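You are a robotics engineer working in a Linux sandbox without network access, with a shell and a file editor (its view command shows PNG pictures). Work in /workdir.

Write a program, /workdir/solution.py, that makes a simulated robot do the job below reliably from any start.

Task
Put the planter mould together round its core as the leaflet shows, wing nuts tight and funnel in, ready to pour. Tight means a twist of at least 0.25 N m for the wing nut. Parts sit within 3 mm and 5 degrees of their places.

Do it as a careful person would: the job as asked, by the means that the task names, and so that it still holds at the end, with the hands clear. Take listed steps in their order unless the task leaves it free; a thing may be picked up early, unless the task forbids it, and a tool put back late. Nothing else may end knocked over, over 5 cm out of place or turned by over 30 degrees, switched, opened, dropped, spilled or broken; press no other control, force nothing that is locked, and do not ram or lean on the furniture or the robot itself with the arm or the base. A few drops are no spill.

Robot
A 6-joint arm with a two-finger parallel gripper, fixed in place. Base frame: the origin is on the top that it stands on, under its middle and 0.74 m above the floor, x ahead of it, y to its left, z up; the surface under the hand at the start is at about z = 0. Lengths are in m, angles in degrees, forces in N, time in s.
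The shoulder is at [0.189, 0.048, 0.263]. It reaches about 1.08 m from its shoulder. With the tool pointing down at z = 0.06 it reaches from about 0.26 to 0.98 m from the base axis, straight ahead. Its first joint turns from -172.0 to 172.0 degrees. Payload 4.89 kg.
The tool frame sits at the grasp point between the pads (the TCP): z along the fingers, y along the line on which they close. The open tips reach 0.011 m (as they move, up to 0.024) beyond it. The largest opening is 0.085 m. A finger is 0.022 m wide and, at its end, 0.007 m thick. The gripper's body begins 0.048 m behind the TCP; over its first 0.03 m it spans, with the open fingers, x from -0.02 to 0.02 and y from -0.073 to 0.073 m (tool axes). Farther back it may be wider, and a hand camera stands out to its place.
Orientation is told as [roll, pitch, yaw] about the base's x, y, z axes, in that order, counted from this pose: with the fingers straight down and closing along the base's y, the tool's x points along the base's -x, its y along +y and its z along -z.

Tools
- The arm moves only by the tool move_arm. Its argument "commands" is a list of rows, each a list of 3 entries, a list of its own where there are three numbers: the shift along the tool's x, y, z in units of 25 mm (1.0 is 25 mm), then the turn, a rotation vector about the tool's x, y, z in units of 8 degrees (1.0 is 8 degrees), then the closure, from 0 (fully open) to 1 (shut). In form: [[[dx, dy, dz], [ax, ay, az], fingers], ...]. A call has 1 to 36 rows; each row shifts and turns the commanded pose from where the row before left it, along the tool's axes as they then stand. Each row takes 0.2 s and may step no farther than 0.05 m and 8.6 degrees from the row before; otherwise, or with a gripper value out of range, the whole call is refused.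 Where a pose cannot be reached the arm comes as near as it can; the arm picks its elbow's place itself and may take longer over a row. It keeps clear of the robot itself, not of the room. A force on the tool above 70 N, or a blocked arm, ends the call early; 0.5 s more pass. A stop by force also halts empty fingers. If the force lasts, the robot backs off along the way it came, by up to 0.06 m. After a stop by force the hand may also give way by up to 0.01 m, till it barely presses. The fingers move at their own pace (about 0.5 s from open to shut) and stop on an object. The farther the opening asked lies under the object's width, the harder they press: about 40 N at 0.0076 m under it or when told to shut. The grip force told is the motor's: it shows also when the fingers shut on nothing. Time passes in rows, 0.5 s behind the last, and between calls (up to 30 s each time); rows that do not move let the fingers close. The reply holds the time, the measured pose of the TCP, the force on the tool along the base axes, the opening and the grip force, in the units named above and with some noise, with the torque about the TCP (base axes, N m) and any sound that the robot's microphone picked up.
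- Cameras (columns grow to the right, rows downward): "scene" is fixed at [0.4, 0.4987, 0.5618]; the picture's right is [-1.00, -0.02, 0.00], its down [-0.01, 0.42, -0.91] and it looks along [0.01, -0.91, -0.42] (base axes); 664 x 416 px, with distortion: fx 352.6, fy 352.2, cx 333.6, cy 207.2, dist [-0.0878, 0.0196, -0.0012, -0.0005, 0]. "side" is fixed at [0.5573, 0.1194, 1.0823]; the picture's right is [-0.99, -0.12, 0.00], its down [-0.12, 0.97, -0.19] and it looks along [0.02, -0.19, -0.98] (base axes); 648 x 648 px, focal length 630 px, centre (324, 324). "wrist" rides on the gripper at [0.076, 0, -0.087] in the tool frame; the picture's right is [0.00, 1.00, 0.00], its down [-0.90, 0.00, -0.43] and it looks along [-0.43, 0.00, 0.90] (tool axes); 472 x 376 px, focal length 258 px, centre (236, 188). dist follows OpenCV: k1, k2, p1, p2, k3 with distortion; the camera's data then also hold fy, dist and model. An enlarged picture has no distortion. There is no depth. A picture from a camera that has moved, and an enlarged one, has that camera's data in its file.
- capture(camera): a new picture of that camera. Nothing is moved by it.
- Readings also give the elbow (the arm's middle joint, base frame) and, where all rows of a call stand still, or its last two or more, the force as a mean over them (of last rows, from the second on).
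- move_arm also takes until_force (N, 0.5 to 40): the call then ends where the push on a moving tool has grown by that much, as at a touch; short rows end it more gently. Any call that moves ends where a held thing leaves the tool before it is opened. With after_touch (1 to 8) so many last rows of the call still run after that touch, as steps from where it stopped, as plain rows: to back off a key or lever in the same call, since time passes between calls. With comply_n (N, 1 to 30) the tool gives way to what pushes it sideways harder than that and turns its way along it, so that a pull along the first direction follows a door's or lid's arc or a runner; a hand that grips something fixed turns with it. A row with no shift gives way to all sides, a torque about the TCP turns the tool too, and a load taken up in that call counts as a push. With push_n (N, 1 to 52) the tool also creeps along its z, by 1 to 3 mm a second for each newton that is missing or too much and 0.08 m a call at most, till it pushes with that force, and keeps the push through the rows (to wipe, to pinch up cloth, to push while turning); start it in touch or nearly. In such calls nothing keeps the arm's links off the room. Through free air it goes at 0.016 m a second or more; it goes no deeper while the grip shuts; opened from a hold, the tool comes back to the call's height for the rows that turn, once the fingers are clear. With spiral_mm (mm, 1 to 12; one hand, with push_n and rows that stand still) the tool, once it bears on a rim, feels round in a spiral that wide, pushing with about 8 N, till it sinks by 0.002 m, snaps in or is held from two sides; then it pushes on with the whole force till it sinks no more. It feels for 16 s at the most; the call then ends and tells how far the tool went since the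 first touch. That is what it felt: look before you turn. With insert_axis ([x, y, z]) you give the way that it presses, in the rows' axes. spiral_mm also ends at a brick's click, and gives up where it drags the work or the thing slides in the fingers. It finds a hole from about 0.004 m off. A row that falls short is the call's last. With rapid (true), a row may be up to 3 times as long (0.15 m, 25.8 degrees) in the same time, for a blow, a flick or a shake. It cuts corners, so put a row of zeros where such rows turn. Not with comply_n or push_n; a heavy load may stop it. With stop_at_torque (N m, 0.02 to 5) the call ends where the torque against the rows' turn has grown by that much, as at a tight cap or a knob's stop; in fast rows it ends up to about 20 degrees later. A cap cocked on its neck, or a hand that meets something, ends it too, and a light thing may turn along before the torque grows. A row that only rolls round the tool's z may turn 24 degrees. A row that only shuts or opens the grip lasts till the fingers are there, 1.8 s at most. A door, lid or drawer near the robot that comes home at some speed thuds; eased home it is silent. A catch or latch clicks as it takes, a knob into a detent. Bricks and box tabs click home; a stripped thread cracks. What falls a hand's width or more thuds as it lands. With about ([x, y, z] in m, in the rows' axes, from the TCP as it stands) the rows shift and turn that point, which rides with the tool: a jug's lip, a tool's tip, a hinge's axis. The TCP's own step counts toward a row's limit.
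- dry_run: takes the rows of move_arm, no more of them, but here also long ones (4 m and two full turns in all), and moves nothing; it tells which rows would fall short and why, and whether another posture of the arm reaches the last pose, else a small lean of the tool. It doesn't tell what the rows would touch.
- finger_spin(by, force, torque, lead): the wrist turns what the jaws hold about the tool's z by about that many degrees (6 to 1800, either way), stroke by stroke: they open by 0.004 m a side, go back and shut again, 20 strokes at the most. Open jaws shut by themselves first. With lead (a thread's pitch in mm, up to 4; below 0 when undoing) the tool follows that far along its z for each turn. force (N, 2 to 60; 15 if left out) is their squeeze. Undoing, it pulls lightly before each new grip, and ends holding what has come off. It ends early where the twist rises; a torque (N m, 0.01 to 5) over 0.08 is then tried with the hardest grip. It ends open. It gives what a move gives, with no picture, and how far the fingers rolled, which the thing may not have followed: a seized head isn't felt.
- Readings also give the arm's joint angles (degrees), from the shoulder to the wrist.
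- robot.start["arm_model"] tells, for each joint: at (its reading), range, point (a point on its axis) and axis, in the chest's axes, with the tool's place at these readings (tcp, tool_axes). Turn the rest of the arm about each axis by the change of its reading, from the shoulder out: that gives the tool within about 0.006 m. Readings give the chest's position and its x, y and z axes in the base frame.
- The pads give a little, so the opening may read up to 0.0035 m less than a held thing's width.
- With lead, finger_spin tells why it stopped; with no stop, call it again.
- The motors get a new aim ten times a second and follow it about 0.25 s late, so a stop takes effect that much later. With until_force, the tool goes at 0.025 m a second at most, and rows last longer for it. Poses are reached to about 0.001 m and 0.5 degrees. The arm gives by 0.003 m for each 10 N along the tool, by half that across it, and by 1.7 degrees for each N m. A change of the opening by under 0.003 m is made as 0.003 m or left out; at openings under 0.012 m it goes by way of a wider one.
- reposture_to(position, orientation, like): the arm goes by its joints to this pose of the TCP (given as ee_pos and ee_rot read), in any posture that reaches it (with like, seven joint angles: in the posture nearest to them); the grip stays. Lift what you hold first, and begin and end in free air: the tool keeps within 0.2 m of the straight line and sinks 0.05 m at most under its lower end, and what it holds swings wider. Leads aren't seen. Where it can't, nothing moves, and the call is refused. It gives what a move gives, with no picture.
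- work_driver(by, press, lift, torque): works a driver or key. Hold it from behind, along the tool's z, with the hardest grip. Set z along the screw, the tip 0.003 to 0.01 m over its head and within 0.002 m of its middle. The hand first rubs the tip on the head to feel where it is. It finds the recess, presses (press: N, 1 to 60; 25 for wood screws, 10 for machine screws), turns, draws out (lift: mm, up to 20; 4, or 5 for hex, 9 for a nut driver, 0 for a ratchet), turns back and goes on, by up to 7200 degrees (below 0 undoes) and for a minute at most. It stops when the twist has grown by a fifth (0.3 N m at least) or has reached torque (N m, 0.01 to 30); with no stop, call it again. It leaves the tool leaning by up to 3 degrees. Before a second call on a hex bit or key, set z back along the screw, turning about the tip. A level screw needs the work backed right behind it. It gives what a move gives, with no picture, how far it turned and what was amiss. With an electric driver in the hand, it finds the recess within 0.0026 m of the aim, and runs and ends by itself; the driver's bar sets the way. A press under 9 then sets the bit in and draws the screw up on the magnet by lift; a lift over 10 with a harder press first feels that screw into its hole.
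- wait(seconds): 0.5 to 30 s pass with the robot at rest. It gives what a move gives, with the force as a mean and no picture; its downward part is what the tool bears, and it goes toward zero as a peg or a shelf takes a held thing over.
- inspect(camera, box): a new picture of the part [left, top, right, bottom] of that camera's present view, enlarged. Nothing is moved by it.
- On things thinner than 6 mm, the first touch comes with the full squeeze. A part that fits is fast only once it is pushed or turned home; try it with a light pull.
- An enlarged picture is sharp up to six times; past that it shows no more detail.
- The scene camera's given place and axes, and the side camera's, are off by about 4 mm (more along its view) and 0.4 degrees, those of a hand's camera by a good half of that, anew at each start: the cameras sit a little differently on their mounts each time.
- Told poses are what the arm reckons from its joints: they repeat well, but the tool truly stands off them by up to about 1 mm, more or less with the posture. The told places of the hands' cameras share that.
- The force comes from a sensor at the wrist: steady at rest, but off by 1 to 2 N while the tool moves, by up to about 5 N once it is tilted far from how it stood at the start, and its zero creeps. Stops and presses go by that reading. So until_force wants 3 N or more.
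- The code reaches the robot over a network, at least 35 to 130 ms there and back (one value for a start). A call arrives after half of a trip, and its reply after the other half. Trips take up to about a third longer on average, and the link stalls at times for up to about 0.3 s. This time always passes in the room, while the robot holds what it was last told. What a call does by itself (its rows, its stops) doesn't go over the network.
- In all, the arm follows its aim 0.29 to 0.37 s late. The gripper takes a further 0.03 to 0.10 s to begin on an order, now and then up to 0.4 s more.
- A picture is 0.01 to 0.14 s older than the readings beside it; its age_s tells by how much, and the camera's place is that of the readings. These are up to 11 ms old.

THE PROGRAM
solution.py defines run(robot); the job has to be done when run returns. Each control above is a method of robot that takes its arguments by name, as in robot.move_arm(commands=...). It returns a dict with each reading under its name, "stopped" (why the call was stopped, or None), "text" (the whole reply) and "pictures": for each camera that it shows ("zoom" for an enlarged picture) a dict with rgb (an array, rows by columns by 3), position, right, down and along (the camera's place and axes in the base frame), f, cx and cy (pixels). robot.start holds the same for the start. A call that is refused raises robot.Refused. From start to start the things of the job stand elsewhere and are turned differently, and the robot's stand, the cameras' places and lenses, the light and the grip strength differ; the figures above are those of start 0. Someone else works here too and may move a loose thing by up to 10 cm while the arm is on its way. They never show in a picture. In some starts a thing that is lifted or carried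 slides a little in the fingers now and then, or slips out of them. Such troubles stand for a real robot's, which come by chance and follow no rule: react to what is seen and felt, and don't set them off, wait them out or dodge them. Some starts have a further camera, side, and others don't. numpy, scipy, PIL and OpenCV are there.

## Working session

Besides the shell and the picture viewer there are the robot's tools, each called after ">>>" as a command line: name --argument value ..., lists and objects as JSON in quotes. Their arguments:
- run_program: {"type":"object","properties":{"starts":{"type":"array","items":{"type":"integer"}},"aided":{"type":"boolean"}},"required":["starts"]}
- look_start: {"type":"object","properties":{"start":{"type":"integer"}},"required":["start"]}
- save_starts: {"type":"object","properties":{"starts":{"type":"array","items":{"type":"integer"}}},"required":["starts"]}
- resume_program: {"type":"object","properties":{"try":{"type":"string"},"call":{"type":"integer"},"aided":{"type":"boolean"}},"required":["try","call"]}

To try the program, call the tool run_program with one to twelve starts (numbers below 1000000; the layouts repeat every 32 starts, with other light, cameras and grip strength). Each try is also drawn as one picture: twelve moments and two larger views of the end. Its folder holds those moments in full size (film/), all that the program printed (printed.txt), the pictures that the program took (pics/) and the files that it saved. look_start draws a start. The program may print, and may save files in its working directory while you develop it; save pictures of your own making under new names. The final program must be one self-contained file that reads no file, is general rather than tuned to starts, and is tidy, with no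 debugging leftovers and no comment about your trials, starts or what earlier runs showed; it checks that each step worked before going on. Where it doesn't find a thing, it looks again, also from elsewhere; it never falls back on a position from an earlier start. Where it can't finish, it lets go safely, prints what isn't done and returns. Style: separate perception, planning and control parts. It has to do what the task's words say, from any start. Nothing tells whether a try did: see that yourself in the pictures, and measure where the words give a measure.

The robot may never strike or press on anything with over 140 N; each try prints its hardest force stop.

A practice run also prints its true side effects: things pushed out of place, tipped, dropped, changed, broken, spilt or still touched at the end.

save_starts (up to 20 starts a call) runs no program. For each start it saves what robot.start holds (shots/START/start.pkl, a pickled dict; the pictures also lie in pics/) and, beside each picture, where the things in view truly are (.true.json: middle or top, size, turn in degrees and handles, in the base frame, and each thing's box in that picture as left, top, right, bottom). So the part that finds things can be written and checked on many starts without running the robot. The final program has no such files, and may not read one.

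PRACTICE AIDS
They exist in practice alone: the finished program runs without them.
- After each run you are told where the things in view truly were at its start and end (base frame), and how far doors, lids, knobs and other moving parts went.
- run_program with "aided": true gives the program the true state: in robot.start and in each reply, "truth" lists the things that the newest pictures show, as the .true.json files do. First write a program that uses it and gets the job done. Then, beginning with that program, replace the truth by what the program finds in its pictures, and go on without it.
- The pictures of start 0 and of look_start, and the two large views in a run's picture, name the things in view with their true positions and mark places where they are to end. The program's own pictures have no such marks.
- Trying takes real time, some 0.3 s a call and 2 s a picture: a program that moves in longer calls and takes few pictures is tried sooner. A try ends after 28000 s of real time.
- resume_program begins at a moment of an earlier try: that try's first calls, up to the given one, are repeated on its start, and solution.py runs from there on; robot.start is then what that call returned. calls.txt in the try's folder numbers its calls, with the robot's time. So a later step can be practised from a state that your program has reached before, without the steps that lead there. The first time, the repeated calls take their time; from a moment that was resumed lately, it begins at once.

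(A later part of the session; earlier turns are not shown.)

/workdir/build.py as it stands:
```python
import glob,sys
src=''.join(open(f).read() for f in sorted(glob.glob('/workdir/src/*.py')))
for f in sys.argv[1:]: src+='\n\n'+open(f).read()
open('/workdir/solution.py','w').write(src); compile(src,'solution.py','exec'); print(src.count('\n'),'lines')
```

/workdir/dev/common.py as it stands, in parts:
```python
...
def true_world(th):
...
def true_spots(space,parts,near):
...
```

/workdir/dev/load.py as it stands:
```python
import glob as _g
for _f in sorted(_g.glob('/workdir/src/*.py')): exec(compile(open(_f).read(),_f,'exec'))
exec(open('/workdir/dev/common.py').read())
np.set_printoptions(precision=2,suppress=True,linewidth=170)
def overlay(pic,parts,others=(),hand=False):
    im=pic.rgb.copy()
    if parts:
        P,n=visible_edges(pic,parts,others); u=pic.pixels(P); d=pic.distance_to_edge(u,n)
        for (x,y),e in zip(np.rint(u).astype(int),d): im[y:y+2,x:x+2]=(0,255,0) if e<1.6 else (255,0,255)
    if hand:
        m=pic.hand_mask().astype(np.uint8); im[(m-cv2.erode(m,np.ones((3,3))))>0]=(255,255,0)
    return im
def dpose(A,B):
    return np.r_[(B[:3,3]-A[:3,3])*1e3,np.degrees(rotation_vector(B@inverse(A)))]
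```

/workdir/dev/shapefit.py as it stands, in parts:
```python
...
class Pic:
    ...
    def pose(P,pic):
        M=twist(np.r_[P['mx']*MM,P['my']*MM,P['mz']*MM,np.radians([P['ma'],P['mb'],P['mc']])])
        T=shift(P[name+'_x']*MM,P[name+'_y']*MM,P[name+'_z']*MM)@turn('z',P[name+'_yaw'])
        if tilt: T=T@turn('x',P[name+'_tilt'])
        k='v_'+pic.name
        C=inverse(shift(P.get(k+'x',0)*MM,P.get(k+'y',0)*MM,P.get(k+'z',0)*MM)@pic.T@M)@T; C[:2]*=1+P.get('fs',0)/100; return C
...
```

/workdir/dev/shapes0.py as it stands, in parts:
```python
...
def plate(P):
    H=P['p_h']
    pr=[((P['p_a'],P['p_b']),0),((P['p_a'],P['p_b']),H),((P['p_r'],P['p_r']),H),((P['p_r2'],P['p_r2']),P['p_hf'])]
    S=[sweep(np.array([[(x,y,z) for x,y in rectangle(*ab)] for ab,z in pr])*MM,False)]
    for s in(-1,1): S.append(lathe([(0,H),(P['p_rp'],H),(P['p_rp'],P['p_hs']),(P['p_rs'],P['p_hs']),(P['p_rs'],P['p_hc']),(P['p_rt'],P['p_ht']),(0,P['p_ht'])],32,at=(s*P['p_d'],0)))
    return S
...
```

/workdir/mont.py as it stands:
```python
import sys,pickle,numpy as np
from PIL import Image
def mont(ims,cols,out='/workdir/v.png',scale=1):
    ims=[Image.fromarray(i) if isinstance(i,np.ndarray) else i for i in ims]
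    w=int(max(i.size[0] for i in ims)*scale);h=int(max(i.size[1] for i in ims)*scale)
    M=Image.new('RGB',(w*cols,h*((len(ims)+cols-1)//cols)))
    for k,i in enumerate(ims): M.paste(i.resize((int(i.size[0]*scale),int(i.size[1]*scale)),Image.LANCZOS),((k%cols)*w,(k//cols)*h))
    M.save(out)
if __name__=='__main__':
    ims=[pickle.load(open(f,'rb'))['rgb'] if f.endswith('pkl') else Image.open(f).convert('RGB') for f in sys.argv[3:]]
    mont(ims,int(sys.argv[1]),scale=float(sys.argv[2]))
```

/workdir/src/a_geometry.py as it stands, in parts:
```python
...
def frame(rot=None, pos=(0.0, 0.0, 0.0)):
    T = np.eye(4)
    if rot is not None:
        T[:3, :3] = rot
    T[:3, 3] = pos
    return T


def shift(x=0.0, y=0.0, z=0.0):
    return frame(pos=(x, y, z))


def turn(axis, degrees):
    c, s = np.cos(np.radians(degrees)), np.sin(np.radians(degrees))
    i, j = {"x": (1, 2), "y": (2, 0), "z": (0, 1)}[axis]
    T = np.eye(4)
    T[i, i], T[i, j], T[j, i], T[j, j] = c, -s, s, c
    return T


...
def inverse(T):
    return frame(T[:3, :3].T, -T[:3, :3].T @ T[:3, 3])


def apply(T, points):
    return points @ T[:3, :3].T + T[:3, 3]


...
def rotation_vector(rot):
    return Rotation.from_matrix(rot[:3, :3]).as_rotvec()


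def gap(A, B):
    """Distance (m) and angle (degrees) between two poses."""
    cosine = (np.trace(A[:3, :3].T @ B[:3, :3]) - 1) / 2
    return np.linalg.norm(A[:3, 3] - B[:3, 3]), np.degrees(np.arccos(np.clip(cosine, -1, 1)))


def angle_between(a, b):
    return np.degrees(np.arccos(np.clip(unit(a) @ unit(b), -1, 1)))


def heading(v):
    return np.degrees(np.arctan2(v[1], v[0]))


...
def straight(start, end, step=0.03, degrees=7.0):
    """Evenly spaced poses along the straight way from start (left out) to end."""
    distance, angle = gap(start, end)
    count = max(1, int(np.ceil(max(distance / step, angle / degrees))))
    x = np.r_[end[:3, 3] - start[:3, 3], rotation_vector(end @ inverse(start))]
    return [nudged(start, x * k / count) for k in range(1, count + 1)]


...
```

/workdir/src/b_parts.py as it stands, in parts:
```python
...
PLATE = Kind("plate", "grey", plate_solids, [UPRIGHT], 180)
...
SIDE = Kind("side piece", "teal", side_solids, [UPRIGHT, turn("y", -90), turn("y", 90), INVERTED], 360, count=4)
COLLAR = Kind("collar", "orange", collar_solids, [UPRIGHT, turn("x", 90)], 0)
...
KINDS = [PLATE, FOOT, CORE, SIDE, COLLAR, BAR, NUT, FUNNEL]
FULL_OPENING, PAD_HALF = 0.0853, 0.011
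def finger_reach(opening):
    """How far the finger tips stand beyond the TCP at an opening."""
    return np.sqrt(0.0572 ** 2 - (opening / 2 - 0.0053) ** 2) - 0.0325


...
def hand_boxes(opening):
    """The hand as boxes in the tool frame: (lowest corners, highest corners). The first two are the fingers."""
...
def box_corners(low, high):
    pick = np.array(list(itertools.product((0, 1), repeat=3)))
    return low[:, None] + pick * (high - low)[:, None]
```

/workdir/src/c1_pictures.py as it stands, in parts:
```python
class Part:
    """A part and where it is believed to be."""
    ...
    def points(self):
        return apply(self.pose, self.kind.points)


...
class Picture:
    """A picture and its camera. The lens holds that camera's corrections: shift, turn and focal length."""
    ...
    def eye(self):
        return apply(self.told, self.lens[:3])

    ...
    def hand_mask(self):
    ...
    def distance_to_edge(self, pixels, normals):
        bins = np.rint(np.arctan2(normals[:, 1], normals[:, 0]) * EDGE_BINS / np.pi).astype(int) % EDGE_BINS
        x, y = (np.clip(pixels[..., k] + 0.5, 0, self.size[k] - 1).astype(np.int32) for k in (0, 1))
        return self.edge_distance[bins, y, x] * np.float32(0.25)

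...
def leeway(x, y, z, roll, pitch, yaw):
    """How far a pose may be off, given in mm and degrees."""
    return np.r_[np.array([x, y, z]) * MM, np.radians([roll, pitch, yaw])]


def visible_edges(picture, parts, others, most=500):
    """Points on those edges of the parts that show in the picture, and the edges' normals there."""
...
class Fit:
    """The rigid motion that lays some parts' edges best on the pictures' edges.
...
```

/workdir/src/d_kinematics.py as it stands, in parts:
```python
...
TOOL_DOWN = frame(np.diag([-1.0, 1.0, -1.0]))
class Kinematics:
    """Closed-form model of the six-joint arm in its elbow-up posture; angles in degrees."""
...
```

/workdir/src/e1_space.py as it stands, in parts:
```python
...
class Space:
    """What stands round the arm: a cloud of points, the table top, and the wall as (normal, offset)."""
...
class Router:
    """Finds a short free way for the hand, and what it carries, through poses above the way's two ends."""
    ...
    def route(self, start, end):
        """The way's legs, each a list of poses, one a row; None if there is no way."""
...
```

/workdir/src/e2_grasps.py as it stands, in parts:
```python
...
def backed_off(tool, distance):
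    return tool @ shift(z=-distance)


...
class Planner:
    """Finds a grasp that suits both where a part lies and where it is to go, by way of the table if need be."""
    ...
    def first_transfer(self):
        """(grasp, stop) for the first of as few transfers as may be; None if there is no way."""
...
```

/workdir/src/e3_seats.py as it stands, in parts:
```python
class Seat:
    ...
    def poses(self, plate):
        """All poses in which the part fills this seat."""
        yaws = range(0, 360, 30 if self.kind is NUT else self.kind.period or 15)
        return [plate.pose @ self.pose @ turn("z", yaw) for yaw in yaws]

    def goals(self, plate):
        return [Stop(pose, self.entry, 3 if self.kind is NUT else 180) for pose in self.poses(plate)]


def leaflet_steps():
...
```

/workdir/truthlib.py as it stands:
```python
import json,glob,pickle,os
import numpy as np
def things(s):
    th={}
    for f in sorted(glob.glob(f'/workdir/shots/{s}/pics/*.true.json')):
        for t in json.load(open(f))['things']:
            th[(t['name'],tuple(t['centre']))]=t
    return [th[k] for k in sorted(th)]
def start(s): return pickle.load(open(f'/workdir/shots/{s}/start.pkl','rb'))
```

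```bash
cd /workdir
cat > src/f_arm.py <<'E'


# ======================================================================================
# Control: the arm and its camera
# ======================================================================================

class Mishap(Exception):
    """A step went wrong in a way that looking again and another attempt may put right."""


class Arm:
    """Turns tool poses into rows, and keeps the latest readings."""

    def __init__(self, robot):
        self.robot = robot
        self.read(robot.start)
        self.aim, self.opening = self.pose, FULL_OPENING

    def read(self, reply):
        self.pose = frame(Rotation.from_euler("xyz", reply["ee_rot"], degrees=True).as_matrix(), reply["ee_pos"]) @ TOOL_DOWN
        self.force, self.torque = np.array(reply.get("mean force", reply["ft_force"])), np.array(reply["torque"])
        self.width, self.text = reply["width"], reply["text"]
        return reply["stopped"]

    def rows(self, poses):
        closure = float(np.clip(1 - self.opening / FULL_OPENING, 0, 1))
        steps = [inverse(a) @ b for a, b in zip([self.aim] + poses, poses)]
        return [[(s[:3, 3] / 0.025).tolist(), (np.degrees(rotation_vector(s)) / 8).tolist(), closure] for s in steps]

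    def follow(self, poses, **options):
        """Go through the poses, one a row; returns why the arm stopped early, or None."""
        for first in range(0, len(poses), 36):
            chunk = poses[first:first + 36]
            stopped = self.read(self.robot.move_arm(commands=self.rows(chunk), **options))
            distance, angle = gap(self.pose, chunk[-1])
            if not stopped and (distance > 0.008 or angle > 4):
                stopped = "fell short"
            self.aim = self.pose if stopped else chunk[-1]
            if stopped:
                return stopped
        return None

    def go(self, *poses, step=0.02, **options):
        """Go straight from pose to pose."""
        return self.follow([p for a, b in zip([self.aim, *poses], poses) for p in straight(a, b, step)], **options)

    def grip(self, opening):
        self.opening = opening
        return self.follow([self.aim])

    def steered(self, pose):
        """The pose to aim at so that the tool, which lags a little behind its aim, arrives at the given one."""
        return pose @ inverse(self.pose) @ self.aim


class Eyes:
    """Takes pictures with the hand's camera."""

    def __init__(self, robot, arm):
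        self.robot, self.arm, self.lens = robot, arm, np.zeros(7)
        self.sample = robot.capture(camera="wrist")["pictures"]["wrist"]
        self.mount = inverse(arm.pose) @ Picture(self.sample, self.lens).told

    def predicted(self, tool):
        """The camera as it would be with the tool at some pose."""
        picture = Picture(self.sample, self.lens, self.mount, self.arm.width)
        picture.tool, picture.told = tool, tool @ self.mount
        return picture

    def wide(self):
        return Picture(self.robot.capture(camera="wrist")["pictures"]["wrist"], self.lens, self.mount, self.arm.width)

    def close(self, points, margin=0.012):
        """A picture enlarged on some points and their surroundings."""
        view = self.predicted(self.arm.pose)
        pixels = np.clip(view.pixels(points), 0, view.size)
        extra = margin * view.f / np.linalg.norm(points.mean(axis=0) - view.eye)
        share = np.max((np.ptp(pixels, axis=0) + 2 * extra) / view.size)
        if share > 0.85:
            return self.wide()
        size = np.rint(view.size * max(share, 0.2))
        corner = np.clip(np.rint((pixels.min(axis=0) + pixels.max(axis=0) - size) / 2), 0, view.size - size)
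        reply = self.robot.inspect(camera="wrist", box=[int(v) for v in (*corner, *(corner + size))])
        return Picture(reply["pictures"]["zoom"], self.lens, self.mount, self.arm.width)
E
cat > dev/exp1.py <<'E'
import pickle,os,json
from PIL import Image
np.set_printoptions(precision=2,suppress=True,linewidth=170)
LOG=open('log.txt','w'); N=[0]
def log(*a): print(*a,file=LOG,flush=True)
def dpose(A,B): return np.r_[(B[:3,3]-A[:3,3])*1e3,np.degrees(rotation_vector(B@inverse(A)))]
def snap(name,pic,parts,others=()):
    im=pic.rgb.copy(); P,n=visible_edges(pic,parts,others)
    if len(P):
        u=pic.pixels(P); d=pic.distance_to_edge(u,n)
        for (x,y),e in zip(np.rint(u).astype(int),d): im[y,x:x+2]=(0,255,0) if e<1.6 else (255,0,255)
    m=pic.hand_mask().astype(np.uint8); im[(m-cv2.erode(m,np.ones((3,3))))>0]=(255,255,0)
    N[0]+=1; Image.fromarray(im).save('o%03d_%s.png'%(N[0],name))
    pickle.dump(dict(rgb=pic.rgb,f=pic.f,centre=pic.centre,told=pic.told,tool=pic.tool,opening=pic.opening,lens=pic.lens.copy(),parts=[(p.kind.name,p.pose) for p in parts],others=[(p.kind.name,p.pose) for p in others]),open('o%03d_%s.pkl'%(N[0],name),'wb'))
def fit(name,parts,pics,spread,others,about=None,**k):
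    f=Fit(parts,pics,spread,others,about,**k); log(' fit',N[0]+1,name,'%.2f'%f.score,dpose(f.about,f.motion@f.about),'doubt',f.doubt*[1e3,1e3,1e3,57,57,57])
    for p,T in zip(parts,f.poses): p.pose=T
    for p in pics: snap(name,p,parts,others)
    return f
def state(arm,name,st=None): log(' ',name,'STOP '+st if st else '','off',dpose(arm.aim,arm.pose),'F',arm.force,'T',arm.torque,'w %.1f'%(arm.width*1e3),[l for l in arm.text.split('\n') if 'sound' in l or 'heard' in l])
class Exp:
    def __init__(s,robot):
        s.robot=robot; s.arm=Arm(robot); s.eyes=Eyes(robot,s.arm); s.K=Kinematics(robot.start)
        s.parts,s.clouds,s.wall=true_world(robot.start['truth']); s.plate=[p for p in s.parts if p.kind is PLATE][0]; s.mould=[s.plate]; s.allp=[Part(p.kind,p.pose) for p in s.parts]
    def space(s,but=None): return Space(s.K,s.clouds+[p.points for p in s.parts if p is not but],s.wall)
    def travel(s,pose,opening,held=None):
        load=None if held is None else apply(inverse(s.arm.pose),held.points[::3])
        for leg in Router(s.space(held),opening,load).route(s.arm.aim,pose):
            st=s.arm.follow(leg)
            if st: state(s.arm,'travel',st); raise Mishap(st)
    def calibrate(s):
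        pics=[]; c=s.plate.pose[:3,3]; az=heading(c-s.K.base)
        for roll,z,d in((-110,0.19,0.04),(0,0.3,0.09),(110,0.24,0.06)):
            T=shift(c[0],c[1],z)@turn('z',az+roll)@shift(-d)@TOOL_DOWN
            s.travel(T,FULL_OPENING); pics.append(s.eyes.close(s.plate.points))
        f=Fit([s.plate],pics,leeway(3,3,1,0,0,2),[p for p in s.parts if p is not s.plate],lens_spread=np.r_[leeway(2,2,2,.3,.3,.3),0.015])
        s.eyes.lens+=f.lens_change; log('calib',f.score,dpose(s.plate.pose,f.poses[0]),s.eyes.lens*1e3); s.plate.pose=f.poses[0]
        for p in pics: snap('calib',p,[s.plate])
    def pick(s,part,g):
        arm=s.arm; others=[p for p in s.parts if p is not part]; yaw=3*(part.kind.period>0 or part.pose[2,2]<.9)
        arm.opening=g.pinch.opening; s.travel(backed_off(part.pose@g.tool,0.055),g.pinch.opening)
        fit('look',[part],[s.eyes.close(part.points)],leeway(3,3,.5,0,0,yaw),others)
        T=part.pose@g.tool; st=arm.go(backed_off(T,0.04),T,step=0.005,until_force=8); state(arm,'down',st)
        fit('between',[part],[s.eyes.close(part.points)],leeway(1,1,.5,0,0,yaw/2),others); log('  miss',dpose(np.eye(4),inverse(arm.pose)@part.pose@g.tool))
        st=arm.grip(0); state(arm,'shut',st); hold=inverse(arm.pose)@part.pose
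        st=arm.go(shift(z=0.025)@arm.aim,step=0.01); state(arm,'lift',st); part.pose=arm.pose@hold
        return hold
    def hover(s,part,g,hold,stop,final):
        arm=s.arm; others=[p for p in s.parts if p is not part]; rel=inverse(s.plate.pose)@stop.pose
        up=shift(z=stop.entry+0.008); s.travel(up@stop.pose@inverse(hold),g.pinch.width,part)
        for n in range(3):
            part.pose=arm.pose@hold; pic=s.eyes.close(part.points)
            fit('held',[part],[pic],leeway(2,.7,2,1.5,4,2 if part.kind.period or g.slant>3 or part.kind is COLLAR else 0),others,about=arm.pose@shift(z=finger_reach(arm.width)-0.006)); hold=inverse(pic.tool)@part.pose
            if final: fit('mould',s.mould,[s.eyes.wide()],leeway(1.5,1.5,.5,0,0,.5),[p for p in s.parts if p not in s.mould],about=s.plate.pose)
            goal=s.plate.pose@rel if final else stop.pose; T=up@goal@inverse(hold); log('  err',dpose(part.pose,up@goal))
            d,a=gap(part.pose,up@goal)
            if d<0.0005 and a<0.5: break
            arm.go(arm.steered(T)); state(arm,'steer')
        return goal,hold
    def put(s,part,g,hold,stop,final):
        arm=s.arm; goal,hold=s.hover(part,g,hold,stop,final); T=arm.steered(goal@inverse(hold)); f0=arm.force
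        if part.kind is SIDE and final:
            out=shift(*(goal[:3,0]*0.003)); st=arm.go(out@arm.aim,shift(z=0.007)@out@T,shift(z=0.006)@T,step=0.005,until_force=8); state(arm,'lead',st)
        st=arm.go(shift(z=-0.0015)@T,step=0.002,until_force=8); state(arm,'insert',st); log('  short',dpose(goal,arm.pose@hold),'dF',arm.force-f0)
        if st:
            a=arm.pose; arm.follow([arm.aim]*2); log('  after',dpose(a,arm.pose),arm.force-f0)
        part.pose=arm.pose@hold
        st=arm.grip(g.pinch.opening); state(arm,'open',st); arm.go(backed_off(arm.aim,0.055),step=0.012); state(arm,'back')
        fit('placed',[part],[s.eyes.close(part.points)],leeway(1.5,1.5,1.5,2,2,2*(part.kind.period>0)),[p for p in s.parts if p is not part]); log('  off seat',dpose(goal,part.pose))
    def fill(s,seat,last=True):
        part=[p for p in s.parts if p.kind is seat.kind and p not in s.mould][0]
        while True:
            sp=s.space(part); g,stop=Planner(sp,part,seat.goals(s.plate),true_spots(sp,s.allp,part.centre)).first_transfer(); final=stop.grasps is None
            log(seat.kind.name,'slant %.0f'%g.slant,'final',final)
            hold=s.pick(part,g)
            if final and not last: return part,g,hold,stop
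            s.put(part,g,hold,stop,final)
            if final: s.mould.append(part); return
            R=[angle_between(part.pose[2,:3],r[2,:3]) for r in part.kind.rests]; part.pose=frame(stop.pose[:3,:3],np.r_[part.pose[:2,3],stop.pose[2,3]])
E
cat > dev/run1.py <<'E'
def run(robot):
    e=Exp(robot); e.calibrate()
    for step in leaflet_steps()[:5]:
        for seat in step: e.fill(seat)
    part,g,hold,stop=e.fill(leaflet_steps()[5][0],last=False)
    goal,hold=e.hover(part,g,hold,stop,True)
    pickle.dump(dict(goal=goal,hold=hold,aim=e.arm.aim,lens=e.eyes.lens,mount=e.eyes.mount,parts=[(p.kind.name,p.pose) for p in e.parts]),open('state.pkl','wb'))
E
sed -n '3,200p' dev/common.py | grep -v '^from\|^sys.path' > dev/truthworld.py
python3 build.py dev/truthworld.py dev/exp1.py dev/run1.py
```

```text
1188 lines
```

>>> run_program --starts '[0]' --aided true

```text
start 0: the program crashed; ended at 101 s after 65 calls; force stops 0; side effects: none; picture: runs/011_start0/film.png
truly, at the start (base frame, m): clamping plate middle [0.614, -0.204, 0.066], turned 82.0 degrees; foot piece middle [0.791, -0.193, 0.017], turned -179.0 degrees; core middle [0.866, -0.092, 0.03], turned -7.0 degrees; side piece middle [0.342, -0.252, 0.033], turned 16.0 degrees; side piece middle [0.211, -0.025, 0.033], turned 162.0 degrees; side piece middle [0.448, -0.378, 0.033], turned 126.0 degrees; side piece middle [0.426, 0.017, 0.033], turned 2.0 degrees; collar middle [0.789, -0.344, 0.017], turned -177.0 degrees; clamp bar middle [0.218, -0.342, 0.007], turned 57.0 degrees; sprue funnel middle [0.911, -0.227, 0.024], turned 151.0 degrees; wing nut middle [0.484, -0.116, 0.008], turned -96.0 degrees; wing nut middle [0.429, -0.289, 0.008], turned -22.0 degrees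; leaflet middle [0.554, -0.532, 0.133], turned -178.0 degrees; plaster planter middle [0.13, -0.55, 0.026], turned 180.0 degrees
truly, at the end (base frame, m): clamping plate middle [0.614, -0.204, 0.066], turned 82.0 degrees; foot piece middle [0.614, -0.205, 0.034], turned 172.0 degrees; core middle [0.614, -0.205, 0.069], turned -37.0 degrees; side piece middle [0.594, -0.178, 0.058], turned 83.0 degrees; side piece middle [0.211, -0.025, 0.033], turned 162.0 degrees; side piece middle [0.448, -0.378, 0.033], turned 126.0 degrees; side piece middle [0.426, 0.017, 0.033], turned 2.0 degrees; collar middle [0.789, -0.344, 0.017], turned -177.0 degrees; clamp bar middle [0.218, -0.342, 0.007], turned 57.0 degrees; sprue funnel middle [0.911, -0.227, 0.024], turned 151.0 degrees; wing nut middle [0.484, -0.116, 0.008], turned -96.0 degrees; wing nut middle [0.429, -0.289, 0.008], turned -22.0 degrees; funnel rest middle [0.885, -0.31, 0.012], turned 180.0 degrees; leaflet middle [0.554, -0.532, 0.133], turned -178.0 degrees
Traceback (most recent call last):
  File "solution.py", line 1185, in run
    for seat in step: e.fill(seat)
                      ~~~~~~^^^^^^
  File "solution.py", line 1173, in fill
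    sp=s.space(part); g,stop=Planner(sp,part,seat.goals(s.plate),true_spots(sp,s.allp,part.centre)).first_transfer(); final=stop.grasps is None
                      ^^^^^^
TypeError: cannot unpack non-iterable NoneType object
```

```bash
cd /workdir; cat runs/011_start0/log.txt | cut -c1-170; python3 mont.py 5 0.65 $(ls runs/011_start0/o*.png | sed -n '5,9p;12,15p;18,23p')
```

```text
calib 0.9294871794871795 [-0.63 -0.06 -0.68  0.    0.    0.71] [ 0.38 -1.8  -3.67 -3.32 -1.7  -3.78 -6.41]
foot piece slant 0 final True
 fit 4 look 0.88 [ 0.05 -0.26 -1.37  0.    0.    0.51] doubt [0.06 0.07 0.16 0.   0.   0.13]
  down  off [ 0.45 -0.14 -0.78  0.23  0.21 -0.31] F [-0.5 -0.1  0.2] T [ 0.01 -0.05  0.01] w 64.0 []
 fit 5 between 0.87 [-0.03 -0.24 -0.34  0.    0.   -0.02] doubt [0.06 0.07 0.13 0.   0.   0.13]
  miss [ 0.1  -0.49 -0.44 -0.1  -0.3  -0.29]
  shut  off [ 0.05 -0.14  0.22  0.09  0.04 -0.01] F [-0.44  0.31  2.47] T [-0.35  0.23 -0.08] w 50.4 []
  lift  off [-0.45  0.36 -0.98  0.18  0.08 -0.01] F [-0.7 -0.2 -1.5] T [ 0.01 -0.1  -0.02] w 50.4 []
 fit 6 held 0.84 [-0.83 -0.51 -4.8   0.07  0.19  0.02] doubt [0.07 0.08 0.15 0.23 0.21 0.14]
 fit 7 mould 0.96 [-0.11 -0.7  -0.49  0.    0.   -0.08] doubt [0.05 0.17 0.17 0.   0.   0.14]
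  err [ 0.37 -0.05  4.63 -0.02 -0.38 -0.18]
  steer  off [ 0.35  0.4  -0.66  0.07 -0.01 -0.19] F [-0.7 -0.2 -2. ] T [ 0.03 -0.1   0.  ] w 50.0 []
 fit 8 held 0.85 [ 0.32 -0.67 -0.29 -0.05 -0.01 -0.04] doubt [0.07 0.09 0.15 0.22 0.21 0.14]
 fit 9 mould 0.94 [-0.08 -0.19 -0.34  0.    0.   -0.01] doubt [0.05 0.17 0.18 0.   0.   0.14]
  err [-0.36 -0.13  0.3  -0.07  0.21  0.31]
  insert STOP stopped in row 7: the force on the tool changed by as much as was asked; the commanded pose now lies on the row's line, as far along as the tool got off [0.
  short [ 0.04 -0.1   0.75  0.   -0.1   0.13] dF [-0.7  1.   3.7]
  after [ 0.    0.    0.   -0.03  0.1   0.  ] [-0.11  0.44  2.31]
  open  off [0. 0. 0. 0. 0. 0.] F [-0.7   0.15 -0.13] T [-0.03 -0.06 -0.01] w 64.5 []
  back  off [-0.51  0.33  0.    0.    0.    0.  ] F [-0.2 -0.1 -0.6] T [ 0.   -0.02 -0.02] w 64.5 []
 fit 10 placed 0.89 [ 0.62 -0.24 -0.02  0.01  0.01 -0.03] doubt [0.07 0.07 0.2  0.23 0.24 0.13]
  off seat [ 0.6  -0.36  0.73 -0.01  0.01  0.09]
core slant 0 final True
 fit 11 look 0.93 [-0.67  0.34 -0.42  0.    0.    0.  ] doubt [0.03 0.1  0.23 0.   0.   0.  ]
  down  off [ 0.07 -0.24 -0.17  0.18  0.13  0.  ] F [-0.7 -0.1 -0.1] T [ 0.01 -0.1   0.02] w 32.3 []
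 fit 12 between 0.93 [ 0.13 -0.29 -0.53  0.    0.    0.  ] doubt [0.03 0.11 0.18 0.   0.   0.  ]
  miss [-0.06  0.06  0.36 -0.1  -0.2   0.  ]
  shut  off [ 0.07 -0.24 -0.17  0.09  0.11  0.  ] F [-0.89 -0.14  0.2 ] T [-0.01 -0.14  0.  ] w 11.5 []
  lift  off [-0.03 -0.24 -0.27  0.09  0.11  0.  ] F [-0.7 -0.2 -1.2] T [ 0.01 -0.09  0.  ] w 11.5 []
 fit 13 held 0.87 [-0.1   0.53  0.07 -0.19  0.16  0.  ] doubt [0.21 0.05 0.33 0.11 0.2  0.  ]
 fit 14 mould 0.86 [0.04 0.54 0.15 0.   0.   0.04] doubt [0.1  0.14 0.29 0.   0.   0.13]
  err [ 0.43 -0.   -0.17  0.19 -0.16  0.16]
  insert  off [-0.68  0.19  3.25 -0.01  0.03 -0.28] F [-1.6  3.   7. ] T [ 0.19 -0.01 -0.01] w 11.5 []
  short [-0.56 -0.    1.49 -0.01  0.03 -0.15] dF [-0.6  3.   7.4]
  open  off [-0.68  0.39  3.15 -0.11  0.07 -0.28] F [-0.41 -0.57  0.45] T [ 0.08 -0.04  0.  ] w 32.3 []
  back  off [-0.62  0.   -0.05 -0.11  0.07 -0.28] F [-0.4  0.1 -0.5] T [-0.02 -0.05 -0.02] w 32.3 []
 fit 15 placed 0.85 [ 0.55 -0.85  0.15 -0.13  0.05  0.  ] doubt [0.06 0.11 0.3  0.13 0.1  0.  ]
  off seat [-0.04 -0.92  1.65 -0.14  0.09 -0.15]
side piece slant 15 final True
 fit 16 look 0.94 [-0.72 -0.32 -1.2   0.    0.   -0.2 ] doubt [0.05 0.05 0.2  0.   0.   0.11]
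  down  off [-0.98 -0.27  1.27 -0.31  0.06  0.17] F [-0.5 -0.1 -1.3] T [ 0.06 -0.1   0.  ] w 82.7 []
 fit 17 between 0.93 [ 0.25 -0.05 -0.09  0.    0.    0.  ] doubt [0.05 0.05 0.12 0.   0.   0.11]
  miss [0.41 0.97 1.51 0.05 0.3  0.19]
  shut  off [-0.98 -0.47  1.57 -0.04  0.13  0.13] F [-0.82  0.07  1.19] T [ 0.16 -0.03  0.  ] w 64.5 []
  lift  off [-0.58  0.43  0.67 -0.04  0.13  0.13] F [-0.6  0.9 -2.4] T [-0.07 -0.1  -0.04] w 64.5 []
 fit 18 held 0.94 [-1.46 -1.17 -0.27 -0.34 -0.36  0.07] doubt [0.09 0.06 0.13 0.11 0.09 0.14]
 fit 19 mould 0.89 [ 0.09  0.13  0.14  0.    0.   -0.06] doubt [0.18 0.2  0.43 0.   0.   0.19]
  err [ 1.61  1.41 -0.14  0.42  0.42  0.03]
  steer  off [ 0.01 -0.61 -0.25  0.07 -0.03 -0.21] F [-0.6 -1.  -1.6] T [ 0.13 -0.08 -0.04] w 64.5 []
 fit 20 held 0.94 [ 0.49 -0.38 -0.03 -0.08  0.07  0.02] doubt [0.09 0.06 0.13 0.11 0.09 0.14]
 fit 21 mould 0.89 [ 0.14  0.14  0.01  0.    0.   -0.03] doubt [0.19 0.2  0.43 0.   0.   0.19]
  err [-0.59  1.25  0.85 -0.07 -0.1   0.  ]
  steer  off [ 0.09 -0.47 -0.29  0.2   0.02 -0.23] F [-0.5 -1.3 -1.8] T [ 0.17 -0.06 -0.05] w 64.5 []
 fit 22 held 0.94 [ 0.72 -0.34  0.19 -0.05  0.03  0.02] doubt [0.09 0.06 0.13 0.11 0.09 0.14]
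 fit 23 mould 0.92 [ 0.24 -0.04  0.09  0.    0.    0.01] doubt [0.18 0.21 0.44 0.   0.   0.2 ]
  err [-0.51  0.07 -0.07 -0.08 -0.08  0.01]
  steer  off [-0.05 -0.08  0.38 -0.15  0.06 -0.27] F [-0.5 -0.7 -2. ] T [ 0.1  -0.04 -0.05] w 64.5 []
  lead  off [-0.5  -0.1  -0.96 -0.22  0.2   0.06] F [-0.5 -0.1 -1.1] T [-0.01 -0.06 -0.03] w 64.5 []
  insert STOP stopped in row 4: the force on the tool changed by as much as was asked; the commanded pose now lies on the row's line, as far along as the tool got off [0.
  short [-0.02 -0.44  0.67 -0.    0.07  0.3 ] dF [0.2 0.1 2.8]
  after [0. 0. 0. 0. 0. 0.] [ 0.37 -0.17  2.49]
  open  off [ 0.   0.  -0.1  0.   0.   0. ] F [-0.26 -1.02  0.1 ] T [ 0.14 -0.05 -0.04] w 83.2 []
  back  off [-0.62 -0.39 -0.32  0.    0.    0.  ] F [-0.2 -0.5 -1.7] T [ 0.08  0.   -0.05] w 83.2 []
 fit 24 placed 0.97 [ 0.15  0.09  0.16  0.01 -0.08  0.24] doubt [0.06 0.05 0.23 0.1  0.11 0.1 ]
  off seat [ 0.18 -0.34  0.83  0.   -0.01  0.55]
```

View /workdir/v.png

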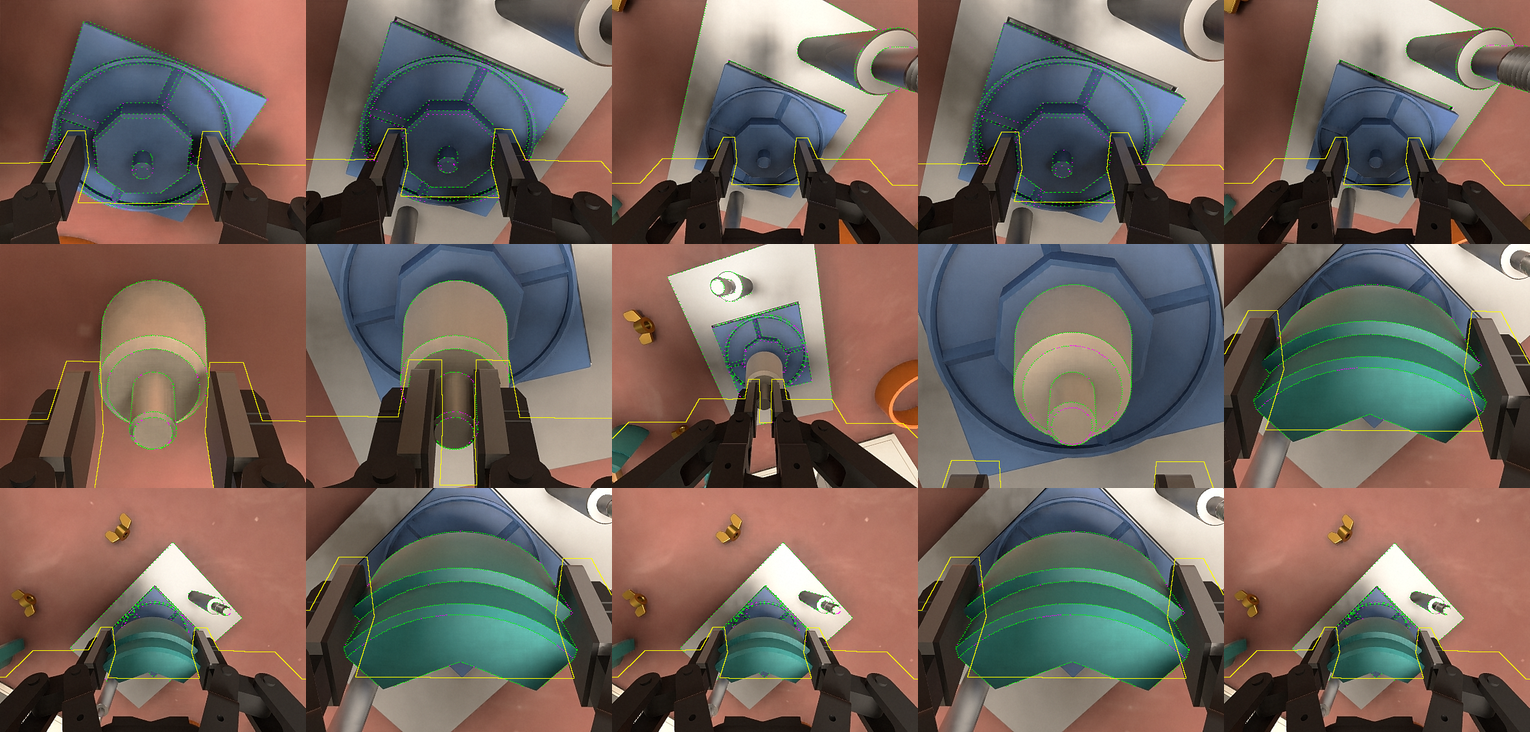

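```bash
cd /workdir; cat >> dev/load.py <<'E'
KIND={k.name:k for k in KINDS}
def reload_pic(f,lens=None):
    d=pickle.load(open(f,'rb')); T=d['told']
    p=Picture(dict(rgb=d['rgb'],f=d['f'],cx=d['centre'][0]+.5,cy=d['centre'][1]+.5,right=T[:3,0],down=T[:3,1],along=T[:3,2],position=T[:3,3]),d['lens'].copy() if lens is None else lens,inverse(d['tool'])@T,d['opening'])
    return p,[Part(KIND[n],P) for n,P in d.get('parts',[])],[Part(KIND[n],P) for n,P in d.get('others',[])]
E
cat > t.py <<'E'
exec(open('dev/load.py').read())
lens=np.zeros(7); mount=reload_pic('runs/011_start0/o001_calib.pkl')[0]; mount=inverse(mount.tool)@mount.told
P=[Picture(pickle.load(open(f,'rb')),lens,mount,0.0853) for f in sorted(glob.glob('geo/plate*.pkl')+glob.glob('geo/stud*.pkl'))]+[reload_pic('runs/011_start0/o00%d_calib.pkl'%k,lens)[0] for k in (1,2,3)]
plate=reload_pic('runs/011_start0/o001_calib.pkl')[1][0]
for p in P:
    f=Fit([plate],[p],leeway(4,4,5,.4,.4,1),lens_spread=np.r_[np.zeros(6),0.02]); print('%.2f dist %.2f zoom %.1f f %.2f'%(f.score,np.linalg.norm(p.eye-plate.centre),p.f/257.8,f.lens_change[6]*100),dpose(plate.pose,f.poses[0]))
f=Fit([plate],P,leeway(3,3,.5,0,0,2),lens_spread=np.r_[leeway(2,2,3,.3,.3,.3),0.015]); print(f.score,dpose(plate.pose,f.poses[0]),f.lens_change*1e3)
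lens+=f.lens_change
ims=[]
for n in ('o012_between','o013_held','o005_between','o017_between'):
    p=reload_pic('runs/011_start0/%s.pkl'%n,lens)[0]; im=cv2.resize((255*(p.rgb/255.)**0.6).astype(np.uint8),None,fx=3,fy=3,interpolation=cv2.INTER_CUBIC)
    for c in box_corners(*hand_boxes(p.opening))[:2]:
        u=(p.pixels(apply(p.tool,c))+.5)*3
        for i in range(8):
            for b in (1,2,4):
                if not i&b: cv2.line(im,tuple(np.rint(u[i]).astype(int)),tuple(np.rint(u[i|b]).astype(int)),(255,255,0),1)
    y=int(u[:,1].min())-60; ims.append(im[y:y+380])
mont(ims,1,scale=0.8)
E
python3 t.py
```

```text
0.93 dist 0.30 zoom 1.8 f -1.16 [ 1.71 -0.02 -1.19  0.21  0.1  -0.13]
0.90 dist 0.31 zoom 1.8 f -1.43 [-0.21  1.15 -0.7  -0.03  0.28 -0.15]
0.98 dist 0.30 zoom 1.8 f -0.96 [ 0.45 -0.51 -2.07  0.13 -0.07 -0.21]
0.92 dist 0.31 zoom 1.8 f -0.56 [ 2.14 -3.03 -2.32  0.16 -0.05 -0.12]
0.94 dist 0.31 zoom 1.8 f -0.70 [ 2.98  1.99 -1.45  0.23  0.16 -0.  ]
0.94 dist 0.27 zoom 5.8 f -1.13 [ 2.81 -0.46 -0.42  0.13  0.06 -0.19]
0.97 dist 0.33 zoom 5.8 f -1.32 [ 0.79 -2.39 -0.51 -0.08 -0.11 -0.09]
1.00 dist 0.29 zoom 5.8 f -2.53 [ 0.98 -0.53 -0.12 -0.12  0.11 -0.24]
0.97 dist 0.24 zoom 1.3 f -0.43 [-1.66 -2.39 -3.58 -0.09 -0.1  -0.11]
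0.95 dist 0.36 zoom 2.7 f -1.38 [ 0.74  0.21 -0.52  0.24  0.03 -0.17]
0.90 dist 0.29 zoom 1.6 f -1.70 [-0.16  1.22 -0.25  0.11  0.27 -0.16]
0.92496409765438 [ 0.28 -0.34  0.79  0.    0.   -0.51] [ 1.92 -0.78 -6.34 -1.83 -6.57  3.38 -0.06]
```

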